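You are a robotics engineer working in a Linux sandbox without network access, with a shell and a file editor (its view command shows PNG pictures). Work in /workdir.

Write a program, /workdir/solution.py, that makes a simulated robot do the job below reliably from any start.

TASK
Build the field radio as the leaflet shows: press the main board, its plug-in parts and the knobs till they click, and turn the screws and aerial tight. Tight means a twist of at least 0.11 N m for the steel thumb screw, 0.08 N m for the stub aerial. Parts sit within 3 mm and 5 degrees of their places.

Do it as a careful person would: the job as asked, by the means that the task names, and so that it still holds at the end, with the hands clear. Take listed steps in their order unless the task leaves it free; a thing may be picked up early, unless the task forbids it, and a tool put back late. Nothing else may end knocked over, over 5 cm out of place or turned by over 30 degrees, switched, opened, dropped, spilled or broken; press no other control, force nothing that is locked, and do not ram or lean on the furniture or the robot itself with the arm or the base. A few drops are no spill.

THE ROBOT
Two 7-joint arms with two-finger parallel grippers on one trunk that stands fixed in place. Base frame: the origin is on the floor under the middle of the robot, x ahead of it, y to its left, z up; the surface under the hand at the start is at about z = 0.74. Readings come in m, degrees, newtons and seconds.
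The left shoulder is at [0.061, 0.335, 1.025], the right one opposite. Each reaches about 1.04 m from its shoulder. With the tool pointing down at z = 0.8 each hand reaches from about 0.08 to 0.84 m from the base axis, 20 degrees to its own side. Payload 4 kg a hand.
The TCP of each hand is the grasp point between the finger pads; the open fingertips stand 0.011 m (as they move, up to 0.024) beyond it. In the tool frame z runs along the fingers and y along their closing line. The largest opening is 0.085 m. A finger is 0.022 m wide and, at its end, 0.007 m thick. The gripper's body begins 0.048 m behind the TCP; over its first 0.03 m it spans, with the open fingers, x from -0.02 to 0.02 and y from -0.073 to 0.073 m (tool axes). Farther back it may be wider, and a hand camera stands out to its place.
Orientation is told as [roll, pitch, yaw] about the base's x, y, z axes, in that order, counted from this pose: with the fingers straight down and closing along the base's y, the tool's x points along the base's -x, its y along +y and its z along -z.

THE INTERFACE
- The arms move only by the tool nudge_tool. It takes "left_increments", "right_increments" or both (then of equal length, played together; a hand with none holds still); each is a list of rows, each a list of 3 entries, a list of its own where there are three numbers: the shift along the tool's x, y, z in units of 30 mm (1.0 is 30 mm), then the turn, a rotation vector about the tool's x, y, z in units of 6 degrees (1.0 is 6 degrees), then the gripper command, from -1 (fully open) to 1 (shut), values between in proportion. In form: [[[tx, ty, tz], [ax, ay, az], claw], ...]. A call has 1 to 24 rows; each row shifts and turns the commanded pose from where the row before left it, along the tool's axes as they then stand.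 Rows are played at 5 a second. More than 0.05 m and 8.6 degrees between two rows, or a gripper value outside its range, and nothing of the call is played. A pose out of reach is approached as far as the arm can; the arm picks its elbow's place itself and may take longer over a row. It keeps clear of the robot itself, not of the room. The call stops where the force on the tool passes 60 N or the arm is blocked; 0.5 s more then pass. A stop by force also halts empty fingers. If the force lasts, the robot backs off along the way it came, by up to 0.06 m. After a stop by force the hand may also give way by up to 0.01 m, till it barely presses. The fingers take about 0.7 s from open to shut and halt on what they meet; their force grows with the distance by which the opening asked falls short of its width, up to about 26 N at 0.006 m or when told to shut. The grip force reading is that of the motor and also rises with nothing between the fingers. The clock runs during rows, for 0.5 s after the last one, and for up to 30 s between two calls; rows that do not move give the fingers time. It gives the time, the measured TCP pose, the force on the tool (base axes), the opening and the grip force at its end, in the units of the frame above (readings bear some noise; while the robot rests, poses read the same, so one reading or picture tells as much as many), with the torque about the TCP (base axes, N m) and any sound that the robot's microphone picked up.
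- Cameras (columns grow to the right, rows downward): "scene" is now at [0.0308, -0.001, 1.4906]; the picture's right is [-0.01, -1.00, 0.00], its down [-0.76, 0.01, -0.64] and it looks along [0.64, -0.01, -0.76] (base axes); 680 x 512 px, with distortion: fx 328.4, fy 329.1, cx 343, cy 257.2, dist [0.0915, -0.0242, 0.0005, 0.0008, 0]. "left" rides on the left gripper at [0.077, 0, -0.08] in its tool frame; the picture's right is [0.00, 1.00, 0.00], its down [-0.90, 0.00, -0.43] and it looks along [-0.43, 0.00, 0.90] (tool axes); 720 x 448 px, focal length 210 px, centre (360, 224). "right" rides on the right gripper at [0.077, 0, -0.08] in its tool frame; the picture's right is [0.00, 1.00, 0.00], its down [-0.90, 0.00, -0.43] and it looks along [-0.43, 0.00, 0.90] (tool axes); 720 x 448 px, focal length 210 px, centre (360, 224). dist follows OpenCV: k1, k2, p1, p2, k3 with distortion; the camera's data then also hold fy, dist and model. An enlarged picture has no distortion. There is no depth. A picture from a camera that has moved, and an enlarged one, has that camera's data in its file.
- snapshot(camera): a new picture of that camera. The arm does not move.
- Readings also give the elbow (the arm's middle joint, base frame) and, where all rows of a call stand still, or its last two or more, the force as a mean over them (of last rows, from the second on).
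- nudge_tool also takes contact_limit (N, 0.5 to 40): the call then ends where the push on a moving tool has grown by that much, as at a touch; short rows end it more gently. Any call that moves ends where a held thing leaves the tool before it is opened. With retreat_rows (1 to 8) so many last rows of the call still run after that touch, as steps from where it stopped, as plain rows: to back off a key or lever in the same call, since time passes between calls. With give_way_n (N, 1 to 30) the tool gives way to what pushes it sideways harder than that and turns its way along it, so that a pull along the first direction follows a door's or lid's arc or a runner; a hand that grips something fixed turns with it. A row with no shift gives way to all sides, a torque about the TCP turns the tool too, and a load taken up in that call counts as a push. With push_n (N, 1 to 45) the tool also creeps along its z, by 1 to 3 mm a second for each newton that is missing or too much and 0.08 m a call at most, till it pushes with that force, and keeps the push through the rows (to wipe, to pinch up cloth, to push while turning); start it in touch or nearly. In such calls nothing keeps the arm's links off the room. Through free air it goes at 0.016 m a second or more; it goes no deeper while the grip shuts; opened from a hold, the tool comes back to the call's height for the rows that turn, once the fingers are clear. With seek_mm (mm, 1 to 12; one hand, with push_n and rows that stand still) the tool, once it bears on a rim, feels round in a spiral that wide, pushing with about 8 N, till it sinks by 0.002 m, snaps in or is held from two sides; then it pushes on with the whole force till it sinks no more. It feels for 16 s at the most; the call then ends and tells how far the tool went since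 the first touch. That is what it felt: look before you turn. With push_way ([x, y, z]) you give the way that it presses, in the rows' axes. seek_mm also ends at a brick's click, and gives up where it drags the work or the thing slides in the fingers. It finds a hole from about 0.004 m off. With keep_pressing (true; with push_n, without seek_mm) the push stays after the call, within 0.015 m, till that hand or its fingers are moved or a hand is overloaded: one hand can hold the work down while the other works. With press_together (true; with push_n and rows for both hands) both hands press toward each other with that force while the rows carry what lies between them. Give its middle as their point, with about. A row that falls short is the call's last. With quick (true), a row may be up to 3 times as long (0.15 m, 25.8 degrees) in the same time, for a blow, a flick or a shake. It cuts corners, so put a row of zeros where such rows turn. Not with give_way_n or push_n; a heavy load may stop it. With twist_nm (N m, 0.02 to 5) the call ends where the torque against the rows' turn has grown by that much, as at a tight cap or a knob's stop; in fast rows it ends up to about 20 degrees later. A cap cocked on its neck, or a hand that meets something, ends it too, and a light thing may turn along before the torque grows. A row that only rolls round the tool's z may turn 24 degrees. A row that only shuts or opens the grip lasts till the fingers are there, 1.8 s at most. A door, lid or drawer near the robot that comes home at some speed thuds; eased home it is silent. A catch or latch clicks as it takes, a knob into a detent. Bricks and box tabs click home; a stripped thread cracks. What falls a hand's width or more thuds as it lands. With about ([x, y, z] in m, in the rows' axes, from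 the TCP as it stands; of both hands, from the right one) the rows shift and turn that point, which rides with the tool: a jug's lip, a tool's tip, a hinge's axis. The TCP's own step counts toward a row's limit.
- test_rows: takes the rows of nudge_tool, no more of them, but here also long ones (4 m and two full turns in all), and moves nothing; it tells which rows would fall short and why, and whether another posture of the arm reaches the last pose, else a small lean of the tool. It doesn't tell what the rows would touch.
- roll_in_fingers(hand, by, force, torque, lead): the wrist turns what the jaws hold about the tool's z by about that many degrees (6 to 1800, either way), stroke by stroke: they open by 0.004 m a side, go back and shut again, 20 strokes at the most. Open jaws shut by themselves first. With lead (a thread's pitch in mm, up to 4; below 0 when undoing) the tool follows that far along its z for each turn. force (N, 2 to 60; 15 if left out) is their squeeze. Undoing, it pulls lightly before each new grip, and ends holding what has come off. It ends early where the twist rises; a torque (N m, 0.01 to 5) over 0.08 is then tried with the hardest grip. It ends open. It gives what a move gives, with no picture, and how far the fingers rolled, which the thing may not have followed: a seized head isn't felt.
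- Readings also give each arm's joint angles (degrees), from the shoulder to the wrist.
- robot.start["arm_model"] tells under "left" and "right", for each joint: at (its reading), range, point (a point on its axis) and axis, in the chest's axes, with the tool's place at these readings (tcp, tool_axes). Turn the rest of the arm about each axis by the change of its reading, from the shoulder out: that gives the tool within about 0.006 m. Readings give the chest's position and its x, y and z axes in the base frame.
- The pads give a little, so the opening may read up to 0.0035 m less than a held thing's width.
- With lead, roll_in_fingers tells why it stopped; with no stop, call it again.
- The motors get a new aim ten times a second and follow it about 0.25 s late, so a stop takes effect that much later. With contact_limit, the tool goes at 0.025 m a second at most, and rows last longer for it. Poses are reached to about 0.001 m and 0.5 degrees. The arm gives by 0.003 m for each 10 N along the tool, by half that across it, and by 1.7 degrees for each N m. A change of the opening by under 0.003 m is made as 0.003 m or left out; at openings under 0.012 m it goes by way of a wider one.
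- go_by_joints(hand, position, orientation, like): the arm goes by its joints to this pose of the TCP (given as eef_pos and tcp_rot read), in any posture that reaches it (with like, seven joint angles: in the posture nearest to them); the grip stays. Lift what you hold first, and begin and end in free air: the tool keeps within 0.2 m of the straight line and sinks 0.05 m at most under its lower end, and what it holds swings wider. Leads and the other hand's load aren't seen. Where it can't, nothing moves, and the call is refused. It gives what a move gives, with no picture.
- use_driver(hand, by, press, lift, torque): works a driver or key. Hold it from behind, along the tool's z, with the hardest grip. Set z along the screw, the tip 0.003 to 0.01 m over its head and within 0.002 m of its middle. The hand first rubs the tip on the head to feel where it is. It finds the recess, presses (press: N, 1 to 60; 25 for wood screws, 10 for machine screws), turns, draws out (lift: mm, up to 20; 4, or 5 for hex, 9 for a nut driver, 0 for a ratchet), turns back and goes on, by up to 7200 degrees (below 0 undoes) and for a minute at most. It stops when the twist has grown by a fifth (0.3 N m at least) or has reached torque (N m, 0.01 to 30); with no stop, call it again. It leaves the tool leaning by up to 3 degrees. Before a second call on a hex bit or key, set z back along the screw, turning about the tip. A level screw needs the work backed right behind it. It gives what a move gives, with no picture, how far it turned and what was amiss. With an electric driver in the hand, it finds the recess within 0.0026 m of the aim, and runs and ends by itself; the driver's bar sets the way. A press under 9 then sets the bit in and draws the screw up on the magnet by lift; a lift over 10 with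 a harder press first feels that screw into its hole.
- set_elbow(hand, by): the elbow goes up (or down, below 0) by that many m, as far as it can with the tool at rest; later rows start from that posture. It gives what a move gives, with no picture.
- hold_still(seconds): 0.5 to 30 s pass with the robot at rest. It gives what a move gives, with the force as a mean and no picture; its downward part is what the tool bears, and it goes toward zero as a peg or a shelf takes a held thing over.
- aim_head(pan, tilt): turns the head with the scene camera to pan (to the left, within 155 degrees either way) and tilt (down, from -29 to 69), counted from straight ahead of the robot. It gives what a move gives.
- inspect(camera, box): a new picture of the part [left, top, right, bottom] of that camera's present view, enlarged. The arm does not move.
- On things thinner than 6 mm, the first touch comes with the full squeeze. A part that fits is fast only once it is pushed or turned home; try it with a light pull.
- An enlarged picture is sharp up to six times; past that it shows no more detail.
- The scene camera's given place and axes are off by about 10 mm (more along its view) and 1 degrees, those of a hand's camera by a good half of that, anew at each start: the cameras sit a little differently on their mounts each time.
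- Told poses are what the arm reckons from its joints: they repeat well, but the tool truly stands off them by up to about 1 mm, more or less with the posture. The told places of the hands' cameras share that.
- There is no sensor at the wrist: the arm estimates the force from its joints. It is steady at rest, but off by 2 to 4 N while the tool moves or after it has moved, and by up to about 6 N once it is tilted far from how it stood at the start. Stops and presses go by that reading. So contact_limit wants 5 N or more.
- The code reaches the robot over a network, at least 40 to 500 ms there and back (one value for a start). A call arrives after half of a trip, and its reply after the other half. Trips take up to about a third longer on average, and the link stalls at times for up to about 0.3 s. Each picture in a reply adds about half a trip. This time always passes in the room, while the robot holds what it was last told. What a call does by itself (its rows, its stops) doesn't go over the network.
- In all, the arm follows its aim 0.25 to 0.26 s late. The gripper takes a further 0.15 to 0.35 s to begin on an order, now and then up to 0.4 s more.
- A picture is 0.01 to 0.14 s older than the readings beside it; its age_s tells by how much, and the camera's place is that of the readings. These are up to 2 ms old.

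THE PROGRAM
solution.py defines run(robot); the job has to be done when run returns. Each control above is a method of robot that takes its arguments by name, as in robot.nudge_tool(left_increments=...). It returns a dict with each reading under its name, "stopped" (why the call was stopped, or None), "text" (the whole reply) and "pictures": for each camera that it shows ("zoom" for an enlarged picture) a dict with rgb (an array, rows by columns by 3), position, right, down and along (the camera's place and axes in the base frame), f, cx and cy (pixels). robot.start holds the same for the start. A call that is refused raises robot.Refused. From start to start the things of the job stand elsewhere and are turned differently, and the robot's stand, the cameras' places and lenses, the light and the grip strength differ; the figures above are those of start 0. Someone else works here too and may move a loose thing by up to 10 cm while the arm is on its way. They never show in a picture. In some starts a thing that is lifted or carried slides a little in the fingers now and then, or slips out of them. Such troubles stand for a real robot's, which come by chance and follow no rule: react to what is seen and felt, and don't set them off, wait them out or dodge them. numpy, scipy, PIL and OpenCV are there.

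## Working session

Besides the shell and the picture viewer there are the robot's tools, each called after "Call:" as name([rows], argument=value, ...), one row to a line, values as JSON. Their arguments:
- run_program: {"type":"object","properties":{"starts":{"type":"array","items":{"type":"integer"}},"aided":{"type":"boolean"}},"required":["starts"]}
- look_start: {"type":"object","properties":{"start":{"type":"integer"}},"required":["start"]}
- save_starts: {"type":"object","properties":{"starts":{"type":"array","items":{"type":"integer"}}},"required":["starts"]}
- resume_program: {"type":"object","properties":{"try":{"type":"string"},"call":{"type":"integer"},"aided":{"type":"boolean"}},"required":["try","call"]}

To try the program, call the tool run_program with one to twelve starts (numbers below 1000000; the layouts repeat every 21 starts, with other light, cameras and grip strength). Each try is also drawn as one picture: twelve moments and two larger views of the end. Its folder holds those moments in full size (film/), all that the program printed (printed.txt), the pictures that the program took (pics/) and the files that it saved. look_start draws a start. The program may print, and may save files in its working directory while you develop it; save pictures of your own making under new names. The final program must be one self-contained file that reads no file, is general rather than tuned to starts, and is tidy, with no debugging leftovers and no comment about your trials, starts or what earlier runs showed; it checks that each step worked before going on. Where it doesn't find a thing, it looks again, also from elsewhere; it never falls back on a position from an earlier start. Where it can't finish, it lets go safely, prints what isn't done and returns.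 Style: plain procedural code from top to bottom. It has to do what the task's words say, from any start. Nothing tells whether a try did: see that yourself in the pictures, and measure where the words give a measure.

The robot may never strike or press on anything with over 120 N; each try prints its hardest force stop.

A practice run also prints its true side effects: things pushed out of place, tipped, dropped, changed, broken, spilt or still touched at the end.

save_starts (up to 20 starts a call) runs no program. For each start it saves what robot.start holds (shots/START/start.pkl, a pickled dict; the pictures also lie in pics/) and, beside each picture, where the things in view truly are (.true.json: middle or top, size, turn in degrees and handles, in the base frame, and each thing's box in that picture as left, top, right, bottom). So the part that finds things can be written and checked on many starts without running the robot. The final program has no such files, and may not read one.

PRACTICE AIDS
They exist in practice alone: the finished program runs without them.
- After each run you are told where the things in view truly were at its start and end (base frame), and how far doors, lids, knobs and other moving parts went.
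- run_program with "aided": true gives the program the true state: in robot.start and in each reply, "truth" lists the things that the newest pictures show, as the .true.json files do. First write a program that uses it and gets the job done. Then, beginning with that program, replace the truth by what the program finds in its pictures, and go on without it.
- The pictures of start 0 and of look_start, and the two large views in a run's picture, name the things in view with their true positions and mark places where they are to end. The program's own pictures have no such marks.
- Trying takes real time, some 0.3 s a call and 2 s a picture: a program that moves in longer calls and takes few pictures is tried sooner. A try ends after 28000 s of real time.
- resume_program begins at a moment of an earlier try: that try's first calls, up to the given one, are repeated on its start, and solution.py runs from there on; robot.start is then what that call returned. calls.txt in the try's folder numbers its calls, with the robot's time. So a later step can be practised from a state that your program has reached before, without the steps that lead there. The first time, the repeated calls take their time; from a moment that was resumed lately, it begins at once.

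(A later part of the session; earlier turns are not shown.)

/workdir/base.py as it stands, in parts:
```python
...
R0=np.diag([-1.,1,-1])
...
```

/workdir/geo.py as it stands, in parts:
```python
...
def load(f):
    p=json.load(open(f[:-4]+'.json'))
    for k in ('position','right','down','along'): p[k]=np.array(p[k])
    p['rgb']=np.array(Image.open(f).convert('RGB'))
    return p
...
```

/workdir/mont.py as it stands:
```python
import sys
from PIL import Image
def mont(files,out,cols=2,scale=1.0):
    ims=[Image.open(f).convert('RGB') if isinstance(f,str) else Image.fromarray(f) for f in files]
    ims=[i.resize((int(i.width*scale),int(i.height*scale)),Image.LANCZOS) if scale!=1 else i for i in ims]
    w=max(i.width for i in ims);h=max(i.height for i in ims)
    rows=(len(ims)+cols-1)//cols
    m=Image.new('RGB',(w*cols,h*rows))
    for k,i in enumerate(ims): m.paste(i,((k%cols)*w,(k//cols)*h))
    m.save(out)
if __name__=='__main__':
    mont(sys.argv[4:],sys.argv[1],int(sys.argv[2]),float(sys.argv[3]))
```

View /workdir/v/a.png

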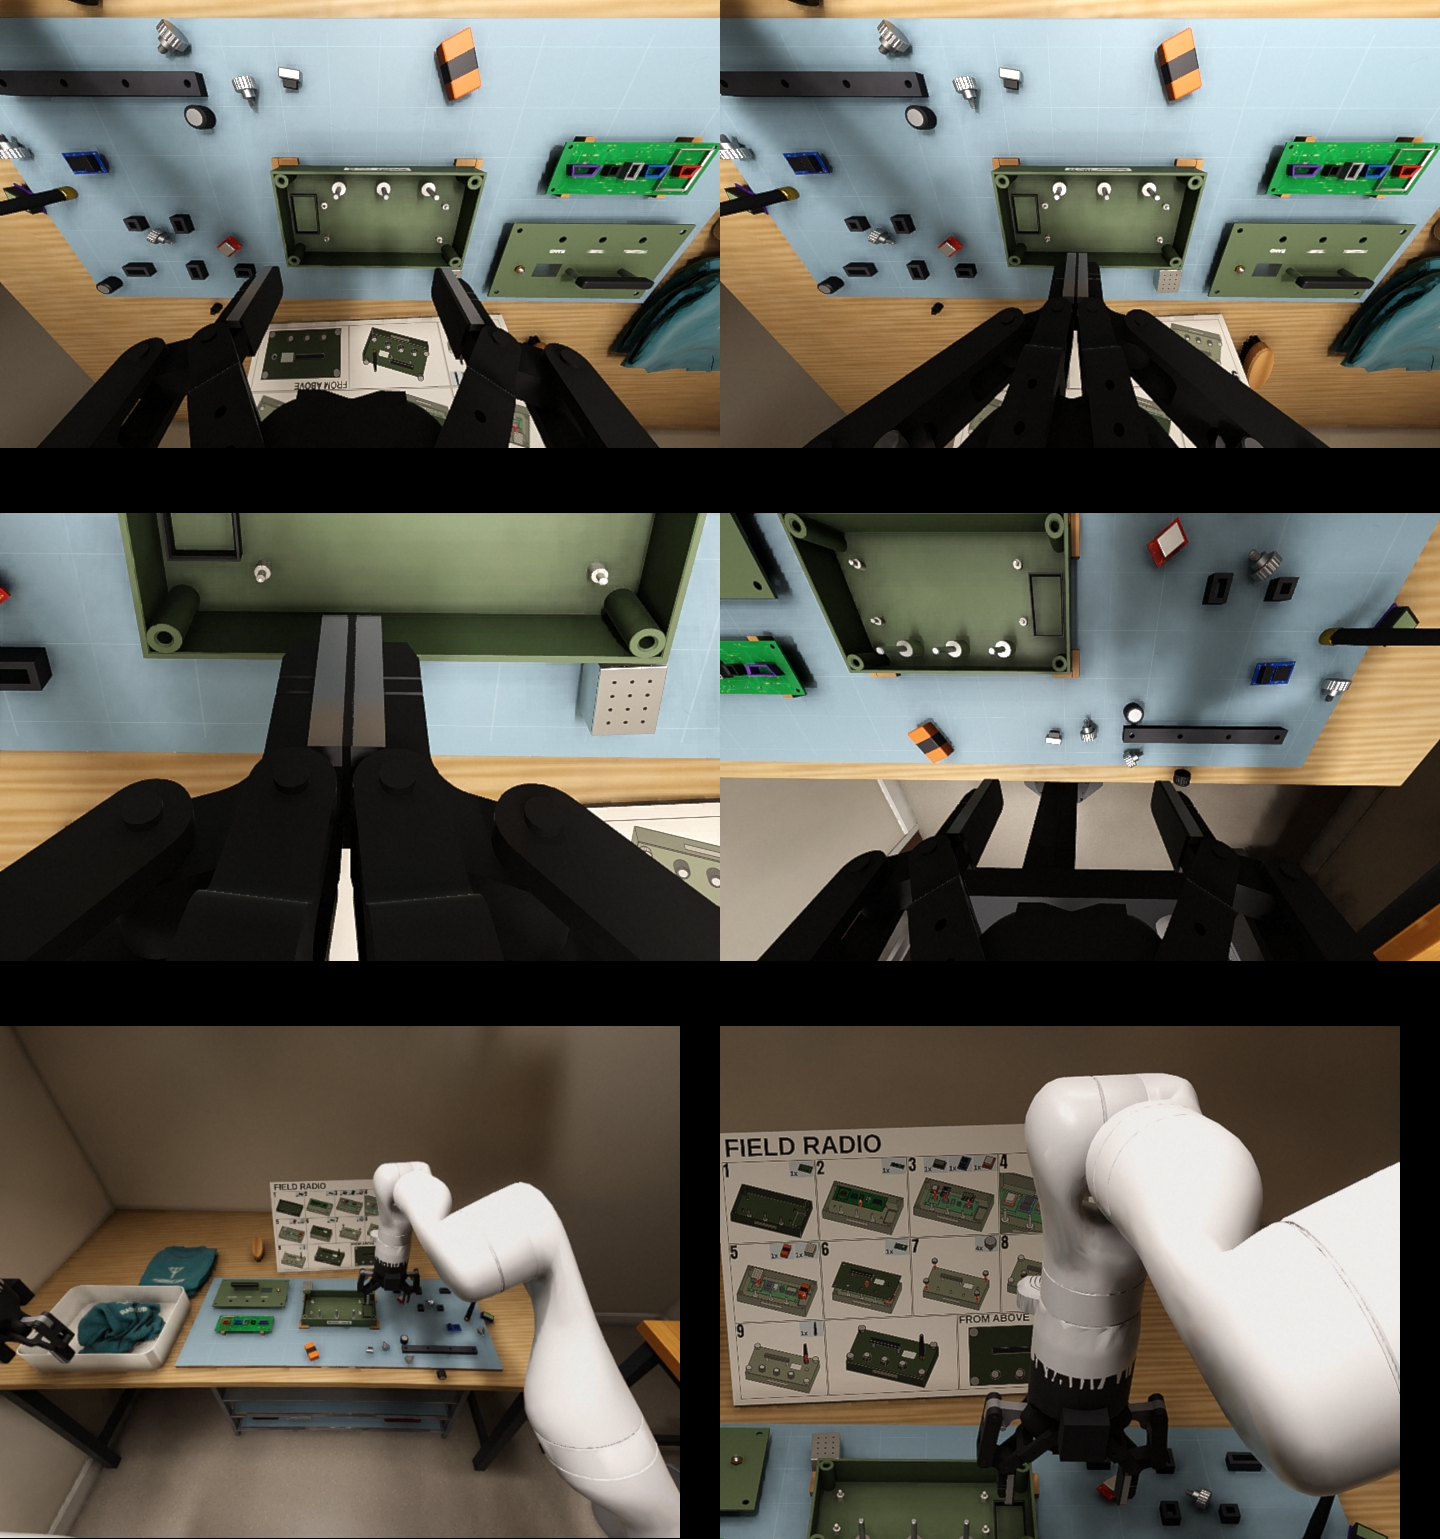

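Call:
run_program(starts=[0,1,2,3,4,5], aided=true)

```text
start 0: the program ran to its end; ended at 23 s after 4 calls; force stops 0; side effects: none; picture: runs/005_start0/film.png
truly, at the start (base frame, m): orange battery middle [0.553, 0.093, 0.761], turned 115.0 degrees; radio lid middle [0.77, 0.3, 0.78], turned -90.0 degrees; green main board middle [0.645, 0.295, 0.771], turned -90.0 degrees; red tuner module middle [0.753, -0.176, 0.76], turned 37.0 degrees; blue processor module middle [0.643, -0.312, 0.76], turned -177.0 degrees; purple display module middle [0.69, -0.422, 0.751], turned 66.0 degrees; silver crystal middle [0.562, -0.067, 0.758], turned -8.0 degrees; black buzzer middle [0.884, -0.241, 0.749], turned 165.0 degrees; tin shield middle [0.799, 0.126, 0.762], turned 93.0 degrees; steel thumb screw middle [0.575, -0.109, 0.762], turned 102.0 degrees; steel thumb screw middle [0.535, -0.173, 0.762], turned 35.0 degrees; steel thumb screw middle [0.625, -0.385, 0.762], turned 94.0 degrees; steel thumb screw middle [0.74, -0.26, 0.762], turned -33.0 degrees; black radio knob middle [0.596, -0.164, 0.761], turned 151.0 degrees; black radio knob middle [0.494, -0.248, 0.751], turned -87.0 degrees; black radio knob middle [0.823, -0.376, 0.761], turned -144.0 degrees
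truly, at the end (base frame, m): orange battery middle [0.553, 0.093, 0.761], turned 115.0 degrees; radio lid middle [0.77, 0.3, 0.78], turned -90.0 degrees; green main board middle [0.645, 0.295, 0.771], turned -90.0 degrees; red tuner module middle [0.753, -0.176, 0.76], turned 37.0 degrees; blue processor module middle [0.643, -0.312, 0.76], turned -177.0 degrees; purple display module middle [0.69, -0.422, 0.751], turned 66.0 degrees; silver crystal middle [0.562, -0.067, 0.758], turned -8.0 degrees; black buzzer middle [0.884, -0.241, 0.749], turned 165.0 degrees; tin shield middle [0.799, 0.126, 0.762], turned 93.0 degrees; steel thumb screw middle [0.575, -0.109, 0.762], turned 102.0 degrees; steel thumb screw middle [0.535, -0.173, 0.762], turned 35.0 degrees; steel thumb screw middle [0.625, -0.385, 0.762], turned 94.0 degrees; steel thumb screw middle [0.74, -0.26, 0.762], turned -33.0 degrees; black radio knob middle [0.596, -0.164, 0.761], turned 151.0 degrees; black radio knob middle [0.494, -0.248, 0.751], turned -87.0 degrees; black radio knob middle [0.823, -0.376, 0.761], turned -144.0 degrees
1798191138.7854173
21.20094871520996 1798191159.9863675
/workdir/runs/005_start0 2

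start 1: the program ran to its end; ended at 23 s after 4 calls; force stops 0; side effects: none; picture: runs/005_start1/film.png
truly, at the start (base frame, m): orange battery middle [0.583, 0.332, 0.761], turned 176.0 degrees; radio lid middle [0.77, 0.3, 0.78], turned -90.0 degrees; green main board middle [0.645, 0.295, 0.771], turned -90.0 degrees; red tuner module middle [0.556, -0.058, 0.76], turned -25.0 degrees; blue processor module middle [0.811, -0.093, 0.76], turned -125.0 degrees; purple display module middle [0.841, -0.329, 0.761], turned 127.0 degrees; silver crystal middle [0.543, 0.024, 0.758], turned -172.0 degrees; tin shield middle [0.506, -0.314, 0.759], turned -77.0 degrees; steel thumb screw middle [0.567, -0.165, 0.767], turned -90.0 degrees; steel thumb screw middle [0.519, -0.204, 0.762], turned 143.0 degrees; steel thumb screw middle [0.731, -0.387, 0.762], turned 86.0 degrees; steel thumb screw middle [0.587, -0.28, 0.764], turned -21.0 degrees; black radio knob middle [0.613, -0.183, 0.761], turned -58.0 degrees; black radio knob middle [0.593, -0.105, 0.761], turned -19.0 degrees; black radio knob middle [0.717, -0.17, 0.761], turned 162.0 degrees; stub aerial middle [0.68, -0.36, 0.799], turned -90.0 degrees
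truly, at the end (base frame, m): orange battery middle [0.583, 0.332, 0.761], turned 176.0 degrees; radio lid middle [0.77, 0.3, 0.78], turned -90.0 degrees; green main board middle [0.645, 0.295, 0.771], turned -90.0 degrees; red tuner module middle [0.556, -0.058, 0.76], turned -25.0 degrees; blue processor module middle [0.811, -0.093, 0.76], turned -125.0 degrees; purple display module middle [0.841, -0.329, 0.761], turned 127.0 degrees; silver crystal middle [0.543, 0.024, 0.758], turned -172.0 degrees; tin shield middle [0.506, -0.314, 0.759], turned -77.0 degrees; steel thumb screw middle [0.567, -0.165, 0.767], turned -90.0 degrees; steel thumb screw middle [0.519, -0.204, 0.762], turned 143.0 degrees; steel thumb screw middle [0.731, -0.387, 0.762], turned 86.0 degrees; steel thumb screw middle [0.587, -0.28, 0.764], turned -21.0 degrees; black radio knob middle [0.613, -0.183, 0.761], turned -58.0 degrees; black radio knob middle [0.593, -0.105, 0.761], turned -19.0 degrees; black radio knob middle [0.717, -0.17, 0.761], turned 162.0 degrees; stub aerial middle [0.68, -0.36, 0.799], turned -90.0 degrees
1798191179.010699
21.329670429229736 1798191200.340372
/workdir/runs/005_start1 2

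start 2: the program ran to its end; ended at 23 s after 4 calls; force stops 0; side effects: none; picture: runs/005_start2/film.png
truly, at the start (base frame, m): orange battery middle [0.596, 0.136, 0.761], turned -23.0 degrees; radio lid middle [0.77, 0.4, 0.78], turned -90.0 degrees; green main board middle [0.645, 0.395, 0.771], turned -90.0 degrees; red tuner module middle [0.896, -0.112, 0.748], turned 11.0 degrees; blue processor module middle [0.616, -0.291, 0.76], turned 58.0 degrees; purple display module middle [0.755, -0.195, 0.761], turned 168.0 degrees; silver crystal middle [0.724, -0.269, 0.758], turned -126.0 degrees; black buzzer middle [0.613, -0.238, 0.761], turned 87.0 degrees; tin shield middle [0.622, -0.164, 0.762], turned -163.0 degrees; steel thumb screw middle [0.57, -0.009, 0.762], turned -126.0 degrees; steel thumb screw middle [0.54, -0.149, 0.762], turned 4.0 degrees; steel thumb screw middle [0.615, 0.081, 0.762], turned -27.0 degrees; steel thumb screw middle [0.768, -0.019, 0.762], turned -105.0 degrees; black radio knob middle [0.653, -0.043, 0.761], turned 141.0 degrees; black radio knob middle [0.531, -0.069, 0.761], turned 177.0 degrees; black radio knob middle [0.488, 0.029, 0.751], turned -89.0 degrees
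truly, at the end (base frame, m): orange battery middle [0.596, 0.136, 0.761], turned -23.0 degrees; radio lid middle [0.77, 0.4, 0.78], turned -90.0 degrees; green main board middle [0.645, 0.395, 0.771], turned -90.0 degrees; red tuner module middle [0.896, -0.112, 0.748], turned 11.0 degrees; blue processor module middle [0.616, -0.291, 0.76], turned 58.0 degrees; purple display module middle [0.755, -0.195, 0.761], turned 168.0 degrees; silver crystal middle [0.724, -0.269, 0.758], turned -126.0 degrees; black buzzer middle [0.613, -0.238, 0.761], turned 87.0 degrees; tin shield middle [0.622, -0.164, 0.762], turned -163.0 degrees; steel thumb screw middle [0.57, -0.009, 0.762], turned -126.0 degrees; steel thumb screw middle [0.54, -0.149, 0.762], turned 4.0 degrees; steel thumb screw middle [0.615, 0.081, 0.762], turned -27.0 degrees; steel thumb screw middle [0.768, -0.019, 0.762], turned -105.0 degrees; black radio knob middle [0.653, -0.043, 0.761], turned 141.0 degrees; black radio knob middle [0.531, -0.069, 0.761], turned 177.0 degrees; black radio knob middle [0.488, 0.029, 0.751], turned -89.0 degrees
1798191138.2358103
20.2481369972229 1798191158.4839494
/workdir/runs/005_start2 2

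start 3: the program ran to its end; ended at 23 s after 4 calls; force stops 0; side effects: none; picture: runs/005_start3/film.png
truly, at the start (base frame, m): orange battery middle [0.536, 0.385, 0.761], turned 58.0 degrees; radio lid middle [0.77, 0.4, 0.78], turned -90.0 degrees; green main board middle [0.645, 0.395, 0.771], turned -90.0 degrees; red tuner module middle [0.63, -0.198, 0.76], turned -118.0 degrees; blue processor module middle [0.669, -0.041, 0.76], turned 78.0 degrees; purple display module middle [0.522, -0.215, 0.761], turned 15.0 degrees; silver crystal middle [0.575, -0.264, 0.758], turned -95.0 degrees; black buzzer middle [0.583, 0.122, 0.761], turned -131.0 degrees; tin shield middle [0.524, 0.057, 0.762], turned 51.0 degrees; steel thumb screw middle [0.614, -0.12, 0.762], turned 139.0 degrees; steel thumb screw middle [0.661, -0.082, 0.762], turned 35.0 degrees; steel thumb screw middle [0.801, -0.084, 0.765], turned -109.0 degrees; steel thumb screw middle [0.846, -0.235, 0.762], turned -112.0 degrees; black radio knob middle [0.533, -0.001, 0.761], turned -124.0 degrees; black radio knob middle [0.516, -0.074, 0.761], turned 148.0 degrees; black radio knob middle [0.777, -0.285, 0.761], turned 170.0 degrees
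truly, at the end (base frame, m): orange battery middle [0.536, 0.385, 0.761], turned 58.0 degrees; radio lid middle [0.77, 0.4, 0.78], turned -90.0 degrees; green main board middle [0.645, 0.395, 0.771], turned -90.0 degrees; red tuner module middle [0.63, -0.198, 0.76], turned -118.0 degrees; blue processor module middle [0.669, -0.041, 0.76], turned 78.0 degrees; purple display module middle [0.522, -0.215, 0.761], turned 15.0 degrees; silver crystal middle [0.575, -0.264, 0.758], turned -95.0 degrees; black buzzer middle [0.583, 0.122, 0.761], turned -131.0 degrees; tin shield middle [0.524, 0.057, 0.762], turned 51.0 degrees; steel thumb screw middle [0.614, -0.12, 0.762], turned 139.0 degrees; steel thumb screw middle [0.661, -0.082, 0.762], turned 35.0 degrees; steel thumb screw middle [0.801, -0.084, 0.765], turned -109.0 degrees; steel thumb screw middle [0.846, -0.235, 0.762], turned -112.0 degrees; black radio knob middle [0.533, -0.001, 0.761], turned -124.0 degrees; black radio knob middle [0.516, -0.074, 0.761], turned 148.0 degrees; black radio knob middle [0.777, -0.285, 0.761], turned 170.0 degrees
1798191178.0412908
20.949291467666626 1798191198.990584
/workdir/runs/005_start3 2

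start 4: the program ran to its end; ended at 23 s after 4 calls; force stops 0; side effects: none; picture: runs/005_start4/film.png
truly, at the start (base frame, m): orange battery middle [0.509, 0.32, 0.759], turned 108.0 degrees; radio lid middle [0.77, 0.35, 0.78], turned -90.0 degrees; green main board middle [0.645, 0.345, 0.771], turned -90.0 degrees; red tuner module middle [0.727, -0.103, 0.76], turned 92.0 degrees; blue processor module middle [0.869, -0.279, 0.75], turned 158.0 degrees; purple display module middle [0.76, -0.321, 0.761], turned -124.0 degrees; silver crystal middle [0.611, 0.097, 0.758], turned 89.0 degrees; black buzzer middle [0.604, -0.417, 0.749], turned 30.0 degrees; tin shield middle [0.522, 0.107, 0.762], turned -178.0 degrees; steel thumb screw middle [0.542, -0.167, 0.762], turned 142.0 degrees; steel thumb screw middle [0.662, -0.114, 0.762], turned -88.0 degrees; steel thumb screw middle [0.493, -0.045, 0.748], turned 161.0 degrees; steel thumb screw middle [0.846, -0.333, 0.762], turned 135.0 degrees; black radio knob middle [0.551, -0.062, 0.761], turned -155.0 degrees; black radio knob middle [0.637, -0.196, 0.761], turned 24.0 degrees; black radio knob middle [0.835, -0.133, 0.761], turned 97.0 degrees
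truly, at the end (base frame, m): orange battery middle [0.509, 0.32, 0.759], turned 108.0 degrees; radio lid middle [0.77, 0.35, 0.78], turned -90.0 degrees; green main board middle [0.645, 0.345, 0.771], turned -90.0 degrees; red tuner module middle [0.727, -0.103, 0.76], turned 92.0 degrees; blue processor module middle [0.869, -0.279, 0.75], turned 158.0 degrees; purple display module middle [0.76, -0.321, 0.761], turned -124.0 degrees; silver crystal middle [0.611, 0.097, 0.758], turned 89.0 degrees; black buzzer middle [0.604, -0.417, 0.749], turned 30.0 degrees; tin shield middle [0.522, 0.107, 0.762], turned -178.0 degrees; steel thumb screw middle [0.542, -0.167, 0.762], turned 142.0 degrees; steel thumb screw middle [0.662, -0.114, 0.762], turned -88.0 degrees; steel thumb screw middle [0.493, -0.045, 0.748], turned 161.0 degrees; steel thumb screw middle [0.846, -0.333, 0.762], turned 135.0 degrees; black radio knob middle [0.551, -0.062, 0.761], turned -155.0 degrees; black radio knob middle [0.637, -0.196, 0.761], turned 24.0 degrees; black radio knob middle [0.835, -0.133, 0.761], turned 97.0 degrees
1798191138.1873643
21.325742721557617 1798191159.5131087
/workdir/runs/005_start4 2

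start 5: the program ran to its end; ended at 24 s after 4 calls; force stops 0; side effects: none; picture: runs/005_start5/film.png
truly, at the start (base frame, m): orange battery middle [0.568, 0.398, 0.761], turned 138.0 degrees; radio lid middle [0.77, 0.4, 0.78], turned -90.0 degrees; green main board middle [0.645, 0.395, 0.771], turned -90.0 degrees; red tuner module middle [0.806, 0.051, 0.76], turned -120.0 degrees; blue processor module middle [0.804, 0.151, 0.76], turned 124.0 degrees; purple display module middle [0.636, -0.272, 0.761], turned -24.0 degrees; silver crystal middle [0.501, -0.186, 0.749], turned 146.0 degrees; black buzzer middle [0.696, -0.225, 0.761], turned -31.0 degrees; tin shield middle [0.835, -0.261, 0.762], turned -134.0 degrees; steel thumb screw middle [0.513, -0.04, 0.762], turned 154.0 degrees; steel thumb screw middle [0.559, -0.006, 0.762], turned -23.0 degrees; steel thumb screw middle [0.586, 0.088, 0.762], turned -86.0 degrees; steel thumb screw middle [0.716, -0.319, 0.753], turned -101.0 degrees; black radio knob middle [0.635, -0.135, 0.761], turned -159.0 degrees; black radio knob middle [0.591, -0.125, 0.761], turned 127.0 degrees; black radio knob middle [0.76, -0.123, 0.761], turned 106.0 degrees
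truly, at the end (base frame, m): orange battery middle [0.568, 0.398, 0.761], turned 138.0 degrees; radio lid middle [0.77, 0.4, 0.78], turned -90.0 degrees; green main board middle [0.645, 0.395, 0.771], turned -90.0 degrees; red tuner module middle [0.806, 0.051, 0.76], turned -120.0 degrees; blue processor module middle [0.804, 0.151, 0.76], turned 124.0 degrees; purple display module middle [0.636, -0.272, 0.761], turned -24.0 degrees; silver crystal middle [0.501, -0.186, 0.749], turned 146.0 degrees; black buzzer middle [0.696, -0.225, 0.761], turned -31.0 degrees; tin shield middle [0.835, -0.261, 0.762], turned -134.0 degrees; steel thumb screw middle [0.513, -0.04, 0.762], turned 154.0 degrees; steel thumb screw middle [0.559, -0.006, 0.762], turned -23.0 degrees; steel thumb screw middle [0.586, 0.088, 0.762], turned -86.0 degrees; steel thumb screw middle [0.716, -0.319, 0.753], turned -101.0 degrees; black radio knob middle [0.635, -0.135, 0.761], turned -159.0 degrees; black radio knob middle [0.591, -0.125, 0.761], turned 127.0 degrees; black radio knob middle [0.76, -0.123, 0.761], turned 106.0 degrees
1798191138.2283976
21.28999376296997 1798191159.518393
/workdir/runs/005_start5 2
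```

```bash
cd /workdir; for d in $(ls -d runs/* | tail -6); do cat $d/printed.txt; done; ls $d; cat /tmp/load.txt
```

```text
1798191138.7854173
21.20094871520996 1798191159.9863675
/workdir/runs/005_start0 2
1798191179.010699
21.329670429229736 1798191200.340372
/workdir/runs/005_start1 2
1798191138.2358103
20.2481369972229 1798191158.4839494
/workdir/runs/005_start2 2
1798191178.0412908
20.949291467666626 1798191198.990584
/workdir/runs/005_start3 2
1798191138.1873643
21.325742721557617 1798191159.5131087
/workdir/runs/005_start4 2
1798191138.2283976
21.28999376296997 1798191159.518393
/workdir/runs/005_start5 2
calls.txt
film
film.png
pics
printed.txt
solution.py
x.txt
0.00 0.00 0.00 1/127 1181
0.00 0.00 0.00 1/127 1183
0.00 0.00 0.00 2/127 1185
0.00 0.00 0.00 3/127 1187
0.00 0.00 0.00 1/127 1189
0.00 0.00 0.00 2/127 1191
0.00 0.00 0.00 1/127 1193
0.00 0.00 0.00 3/127 1195
0.00 0.00 0.00 1/127 1201
0.00 0.00 0.00 1/143 1231
0.00 0.00 0.00 1/143 1234
0.00 0.00 0.00 1/142 1236
```

```bash
cd /workdir; cat base.py > solution.py; cat >> solution.py <<'E'
def run(robot):
    begin(robot)
    T={}
    for t in robot.start['truth']: T.setdefault(t['name'],[]).append(t)
    lid=np.array(T['radio lid'][0]['centre']); dy=lid[1]-0.3
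    bat=T['orange battery'][0]['centre']
    park={'left':[0.35,0.5,1.05],'right':[0.35,-0.5,1.05]}
    def views(h,P,tag,dist,z,lst):
        for az,el,fl in lst:
            p,R=view_pose(P,az,el,dist,fl)
            if p[2]<0.87: print('low',tag,az,el,fl); continue
            if best_ik(h,p,R) is None: print('unreach',tag,az,el,fl); continue
            if goto(h,p,R): shot(h,P,z,tag)
    if abs(bat[0]-0.553)<1e-3 and abs(bat[1]-0.093)<1e-3:
        goto('left',park['left'],R0)
        case=np.array([0.70,0.03,0.775])
        views('right',case,'case',0.24,2.4,[(180,80,0),(180,60,0),(180,45,0),(225,55,0),(270,55,0),(270,75,0),(225,75,0),(135,70,0),(180,80,1),(225,70,1),(270,65,1),(180,55,1)])
        goto('right',park['right'],R0)
        views('left',case,'case',0.24,2.4,[(180,75,0),(180,50,0),(135,55,0),(90,55,0),(90,75,0),(135,75,1),(90,60,1)])
        views('left',T['green main board'][0]['centre'],'board',0.2,2.8,[(90,60,1),(180,70,1),(180,85,0),(180,60,0),(180,35,0),(135,45,0),(90,50,0),(225,45,0),(270,60,0)])
        views('left',lid,'lid',0.24,2.4,[(270,70,0),(225,50,0),(180,35,0),(180,60,0),(180,80,0),(135,50,0),(90,60,0)])
        goto('left',park['left'],R0)
    else:
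        goto('left',park['left'],R0)
        seen=set()
        for r in (robot.snapshot(camera='scene'),):
            for t in r['truth']:
                if t['name'] not in T: T[t['name']]=[t]
        for n,l in T.items():
            for t in l:
                key=(n,round(t['tilt']/20))
                if key in seen or n in('radio lid','green main board'): continue
                seen.add(key)
                c=t['centre']
                if c[1]>0.15: continue
                d=0.2 if c[1]>dy-0.3 else 0.24
                views('right',c,n,d,6 if 'aerial' not in n else 4,[(180,75,0),(180,40,0),(240,45,0),(130,50,0)])
    dump()
E
```

```text
(no output)
```

Call:
run_program(starts=[0,2,11,18], aided=true)

```text
start 0: the program ran to its end; ended at 124 s after 70 calls; force stops 0; side effects: none; picture: runs/006_start0/film.png
truly, at the start (base frame, m): orange battery middle [0.553, 0.093, 0.761], turned 115.0 degrees; radio lid middle [0.77, 0.3, 0.78], turned -90.0 degrees; green main board middle [0.645, 0.295, 0.771], turned -90.0 degrees; red tuner module middle [0.753, -0.176, 0.76], turned 37.0 degrees; blue processor module middle [0.643, -0.312, 0.76], turned -177.0 degrees; purple display module middle [0.69, -0.422, 0.751], turned 66.0 degrees; silver crystal middle [0.562, -0.067, 0.758], turned -8.0 degrees; black buzzer middle [0.884, -0.241, 0.749], turned 165.0 degrees; tin shield middle [0.799, 0.126, 0.762], turned 93.0 degrees; steel thumb screw middle [0.575, -0.109, 0.762], turned 102.0 degrees; steel thumb screw middle [0.535, -0.173, 0.762], turned 35.0 degrees; steel thumb screw middle [0.625, -0.385, 0.762], turned 94.0 degrees; steel thumb screw middle [0.74, -0.26, 0.762], turned -33.0 degrees; black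 radio knob middle [0.596, -0.164, 0.761], turned 151.0 degrees; black radio knob middle [0.494, -0.248, 0.751], turned -87.0 degrees; black radio knob middle [0.823, -0.376, 0.761], turned -144.0 degrees
truly, at the end (base frame, m): orange battery middle [0.553, 0.093, 0.761], turned 115.0 degrees; radio lid middle [0.77, 0.3, 0.78], turned -90.0 degrees; green main board middle [0.645, 0.295, 0.771], turned -90.0 degrees; red tuner module middle [0.753, -0.176, 0.76], turned 37.0 degrees; blue processor module middle [0.643, -0.312, 0.76], turned -177.0 degrees; purple display module middle [0.69, -0.422, 0.751], turned 66.0 degrees; silver crystal middle [0.562, -0.067, 0.758], turned -8.0 degrees; black buzzer middle [0.884, -0.241, 0.749], turned 165.0 degrees; tin shield middle [0.799, 0.126, 0.762], turned 93.0 degrees; steel thumb screw middle [0.575, -0.109, 0.762], turned 102.0 degrees; steel thumb screw middle [0.535, -0.173, 0.762], turned 35.0 degrees; steel thumb screw middle [0.625, -0.385, 0.762], turned 94.0 degrees; steel thumb screw middle [0.74, -0.26, 0.762], turned -33.0 degrees; black radio knob middle [0.596, -0.164, 0.761], turned 151.0 degrees; black radio knob middle [0.494, -0.248, 0.751], turned -87.0 degrees; black radio knob middle [0.823, -0.376, 0.761], turned -144.0 degrees
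unreach case 180 80 0
unreach case 270 75 0
unreach case 225 75 0
unreach case 135 70 0
low case 180 55 1
unreach case 180 75 0
unreach case 90 75 0
low board 90 60 1
low board 180 70 1
low board 180 35 0
unreach lid 270 70 0
unreach lid 180 80 0
unreach lid 90 60 0

start 2: the program ran to its end; ended at 48 s after 39 calls; force stops 0; side effects: none; picture: runs/006_start2/film.png
truly, at the start (base frame, m): orange battery middle [0.596, 0.136, 0.761], turned -23.0 degrees; radio lid middle [0.77, 0.4, 0.78], turned -90.0 degrees; green main board middle [0.645, 0.395, 0.771], turned -90.0 degrees; red tuner module middle [0.896, -0.112, 0.748], turned 11.0 degrees; blue processor module middle [0.616, -0.291, 0.76], turned 58.0 degrees; purple display module middle [0.755, -0.195, 0.761], turned 168.0 degrees; silver crystal middle [0.724, -0.269, 0.758], turned -126.0 degrees; black buzzer middle [0.613, -0.238, 0.761], turned 87.0 degrees; tin shield middle [0.622, -0.164, 0.762], turned -163.0 degrees; steel thumb screw middle [0.57, -0.009, 0.762], turned -126.0 degrees; steel thumb screw middle [0.54, -0.149, 0.762], turned 4.0 degrees; steel thumb screw middle [0.615, 0.081, 0.762], turned -27.0 degrees; steel thumb screw middle [0.768, -0.019, 0.762], turned -105.0 degrees; black radio knob middle [0.653, -0.043, 0.761], turned 141.0 degrees; black radio knob middle [0.531, -0.069, 0.761], turned 177.0 degrees; black radio knob middle [0.488, 0.029, 0.751], turned -89.0 degrees
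truly, at the end (base frame, m): orange battery middle [0.596, 0.136, 0.761], turned -23.0 degrees; radio lid middle [0.77, 0.4, 0.78], turned -90.0 degrees; green main board middle [0.645, 0.395, 0.771], turned -90.0 degrees; red tuner module middle [0.896, -0.112, 0.748], turned 11.0 degrees; blue processor module middle [0.616, -0.291, 0.76], turned 58.0 degrees; purple display module middle [0.755, -0.195, 0.761], turned 168.0 degrees; silver crystal middle [0.724, -0.269, 0.758], turned -126.0 degrees; black buzzer middle [0.613, -0.238, 0.761], turned 87.0 degrees; tin shield middle [0.622, -0.164, 0.762], turned -163.0 degrees; steel thumb screw middle [0.57, -0.009, 0.762], turned -126.0 degrees; steel thumb screw middle [0.54, -0.149, 0.762], turned 4.0 degrees; steel thumb screw middle [0.615, 0.081, 0.762], turned -27.0 degrees; steel thumb screw middle [0.768, -0.019, 0.762], turned -105.0 degrees; black radio knob middle [0.653, -0.043, 0.761], turned 141.0 degrees; black radio knob middle [0.531, -0.069, 0.761], turned 177.0 degrees; black radio knob middle [0.488, 0.029, 0.751], turned -89.0 degrees
low orange battery 180 75 0
low orange battery 180 40 0
low orange battery 240 45 0
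low orange battery 130 50 0
low red tuner module 180 75 0
low red tuner module 180 40 0
low red tuner module 240 45 0
low red tuner module 130 50 0
low purple display module 180 75 0
low purple display module 180 40 0
low purple display module 240 45 0
low purple display module 130 50 0
low tin shield 180 75 0
low tin shield 180 40 0
low tin shield 240 45 0
low tin shield 130 50 0
low steel thumb screw 180 75 0
low steel thumb screw 180 40 0
low steel thumb screw 240 45 0
low steel thumb screw 130 50 0
low black radio knob 180 75 0
low black radio knob 180 40 0
low black radio knob 240 45 0
low black radio knob 130 50 0
low black radio knob 180 75 0
low black radio knob 180 40 0
low black radio knob 240 45 0
low black radio knob 130 50 0

start 11: the program ran to its end; ended at 67 s after 54 calls; force stops 0; side effects: none; picture: runs/006_start11/film.png
truly, at the start (base frame, m): orange battery middle [0.49, 0.169, 0.753], turned 173.0 degrees; radio lid middle [0.77, 0.5, 0.78], turned -90.0 degrees; green main board middle [0.645, 0.495, 0.771], turned -90.0 degrees; red tuner module middle [0.622, -0.207, 0.76], turned 27.0 degrees; blue processor module middle [0.788, -0.145, 0.762], turned -2.0 degrees; purple display module middle [0.825, 0.107, 0.761], turned 115.0 degrees; silver crystal middle [0.738, -0.179, 0.758], turned -70.0 degrees; black buzzer middle [0.532, -0.157, 0.761], turned 31.0 degrees; tin shield middle [0.596, 0.257, 0.762], turned 104.0 degrees; steel thumb screw middle [0.591, -0.014, 0.762], turned 110.0 degrees; steel thumb screw middle [0.544, -0.006, 0.762], turned -109.0 degrees; steel thumb screw middle [0.582, 0.113, 0.762], turned 74.0 degrees; steel thumb screw middle [0.723, -0.128, 0.762], turned 42.0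 degrees; black radio knob middle [0.518, 0.091, 0.761], turned 126.0 degrees; black radio knob middle [0.543, 0.037, 0.761], turned 137.0 degrees; black radio knob middle [0.483, -0.231, 0.749], turned -52.0 degrees
truly, at the end (base frame, m): orange battery middle [0.49, 0.169, 0.753], turned 173.0 degrees; radio lid middle [0.77, 0.5, 0.78], turned -90.0 degrees; green main board middle [0.645, 0.495, 0.771], turned -90.0 degrees; red tuner module middle [0.622, -0.207, 0.76], turned 27.0 degrees; blue processor module middle [0.788, -0.145, 0.762], turned -2.0 degrees; purple display module middle [0.825, 0.107, 0.761], turned 115.0 degrees; silver crystal middle [0.738, -0.179, 0.758], turned -70.0 degrees; black buzzer middle [0.532, -0.157, 0.761], turned 31.0 degrees; tin shield middle [0.596, 0.257, 0.762], turned 104.0 degrees; steel thumb screw middle [0.591, -0.014, 0.762], turned 110.0 degrees; steel thumb screw middle [0.544, -0.006, 0.762], turned -109.0 degrees; steel thumb screw middle [0.582, 0.113, 0.762], turned 74.0 degrees; steel thumb screw middle [0.723, -0.128, 0.762], turned 42.0 degrees; black radio knob middle [0.518, 0.091, 0.761], turned 126.0 degrees; black radio knob middle [0.543, 0.037, 0.761], turned 137.0 degrees; black radio knob middle [0.483, -0.231, 0.749], turned -52.0 degrees
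unreach blue processor module 180 75 0
low purple display module 180 75 0
low purple display module 180 40 0
low purple display module 240 45 0
low purple display module 130 50 0
unreach silver crystal 180 75 0
low steel thumb screw 180 75 0
low steel thumb screw 180 40 0
low steel thumb screw 240 45 0
low steel thumb screw 130 50 0
low black radio knob 180 75 0
low black radio knob 180 40 0
low black radio knob 240 45 0
low black radio knob 130 50 0
unreach black radio knob 180 40 0

start 18: the program ran to its end; ended at 24 s after 18 calls; force stops 0; side effects: none; picture: runs/006_start18/film.png
truly, at the start (base frame, m): orange battery middle [0.517, 0.437, 0.761], turned -136.0 degrees; radio lid middle [0.77, 0.5, 0.78], turned -90.0 degrees; green main board middle [0.645, 0.495, 0.771], turned -90.0 degrees; red tuner module middle [0.757, -0.205, 0.76], turned 143.0 degrees; blue processor module middle [0.824, 0.247, 0.76], turned -13.0 degrees; purple display module middle [0.841, -0.171, 0.761], turned 40.0 degrees; silver crystal middle [0.539, 0.157, 0.758], turned -49.0 degrees; black buzzer middle [0.549, 0.115, 0.761], turned -75.0 degrees; tin shield middle [0.629, -0.094, 0.762], turned 68.0 degrees; steel thumb screw middle [0.651, 0.027, 0.762], turned 127.0 degrees; steel thumb screw middle [0.581, 0.061, 0.762], turned 24.0 degrees; steel thumb screw middle [0.561, 0.212, 0.762], turned -29.0 degrees; steel thumb screw middle [0.493, -0.077, 0.752], turned -164.0 degrees; black radio knob middle [0.484, 0.039, 0.749], turned 172.0 degrees; black radio knob middle [0.604, -0.038, 0.761], turned 47.0 degrees; black radio knob middle [0.745, -0.089, 0.761], turned 117.0 degrees
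truly, at the end (base frame, m): orange battery middle [0.517, 0.437, 0.761], turned -136.0 degrees; radio lid middle [0.77, 0.5, 0.78], turned -90.0 degrees; green main board middle [0.645, 0.495, 0.771], turned -90.0 degrees; red tuner module middle [0.757, -0.205, 0.76], turned 143.0 degrees; blue processor module middle [0.824, 0.247, 0.76], turned -13.0 degrees; purple display module middle [0.841, -0.171, 0.761], turned 40.0 degrees; silver crystal middle [0.539, 0.157, 0.758], turned -49.0 degrees; black buzzer middle [0.549, 0.115, 0.761], turned -75.0 degrees; tin shield middle [0.629, -0.094, 0.762], turned 68.0 degrees; steel thumb screw middle [0.651, 0.027, 0.762], turned 127.0 degrees; steel thumb screw middle [0.581, 0.061, 0.762], turned 24.0 degrees; steel thumb screw middle [0.561, 0.212, 0.762], turned -29.0 degrees; steel thumb screw middle [0.493, -0.077, 0.752], turned -164.0 degrees; black radio knob middle [0.484, 0.039, 0.749], turned 172.0 degrees; black radio knob middle [0.604, -0.038, 0.761], turned 47.0 degrees; black radio knob middle [0.745, -0.089, 0.761], turned 117.0 degrees
unreach red tuner module 180 75 0
unreach purple display module 180 75 0
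unreach purple display module 130 50 0
low black buzzer 180 75 0
low black buzzer 180 40 0
low black buzzer 240 45 0
low black buzzer 130 50 0
low tin shield 180 75 0
low tin shield 180 40 0
low tin shield 240 45 0
low tin shield 130 50 0
low steel thumb screw 180 75 0
low steel thumb screw 180 40 0
low steel thumb screw 240 45 0
low steel thumb screw 130 50 0
low steel thumb screw 180 75 0
low steel thumb screw 180 40 0
low steel thumb screw 240 45 0
low steel thumb screw 130 50 0
low black radio knob 180 75 0
low black radio knob 180 40 0
low black radio knob 240 45 0
low black radio knob 130 50 0
low black radio knob 180 75 0
low black radio knob 180 40 0
low black radio knob 240 45 0
low black radio knob 130 50 0
```

```bash
cd /workdir; sed -i 's/if p\[2\]<0.87: print(.low.,tag,az,el,fl); continue/if p[2]<0.83: continue/; s/d=0.2 if c\[1\]>dy-0.3 else 0.24/d=0.17 if c[1]>dy-0.25 else 0.23/; s/print(.unreach.,tag,az,el,fl); continue/continue/' solution.py; python3 - <<'E'
import pickle
from mont import mont
s=pickle.load(open('runs/006_start0/shots.pkl','rb'))
for i,x in enumerate(s): print(i,x['tag'],x['hand'],x['f'],x['position'].round(3))
mont([x['rgb'] for x in s if x['tag']=='case'][:8],'v/a.png',2)
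mont([x['rgb'] for x in s if x['tag']=='board'][:6],'v/b.png',2)
E
```

```text
0 case right 503.1 [0.578 0.029 0.981]
1 case right 503.1 [0.529 0.03  0.946]
2 case right 504.0 [ 0.603 -0.069  0.971]
3 case right 503.1 [ 0.7   -0.109  0.971]
4 case right 503.1 [0.657 0.03  1.012]
5 case right 503.1 [ 0.641 -0.028  1.   ]
6 case right 503.1 [ 0.7   -0.074  0.992]
7 case left 504.0 [0.546 0.03  0.958]
8 case left 503.1 [0.604 0.129 0.973]
9 case left 504.0 [0.701 0.169 0.971]
10 case left 504.0 [0.656 0.075 1.006]
11 case left 503.1 [0.7   0.15  0.983]
12 board left 588.0 [0.628 0.296 0.97 ]
13 board left 588.0 [0.545 0.296 0.944]
14 board left 588.0 [0.546 0.396 0.912]
15 board left 588.0 [0.645 0.424 0.924]
16 board left 588.0 [0.545 0.196 0.912]
17 board left 588.0 [0.646 0.196 0.944]
18 lid left 503.1 [0.662 0.191 0.964]
19 lid left 503.1 [0.572 0.301 0.918]
20 lid left 504.0 [0.652 0.3   0.988]
21 lid left 504.0 [0.661 0.41  0.963]
```

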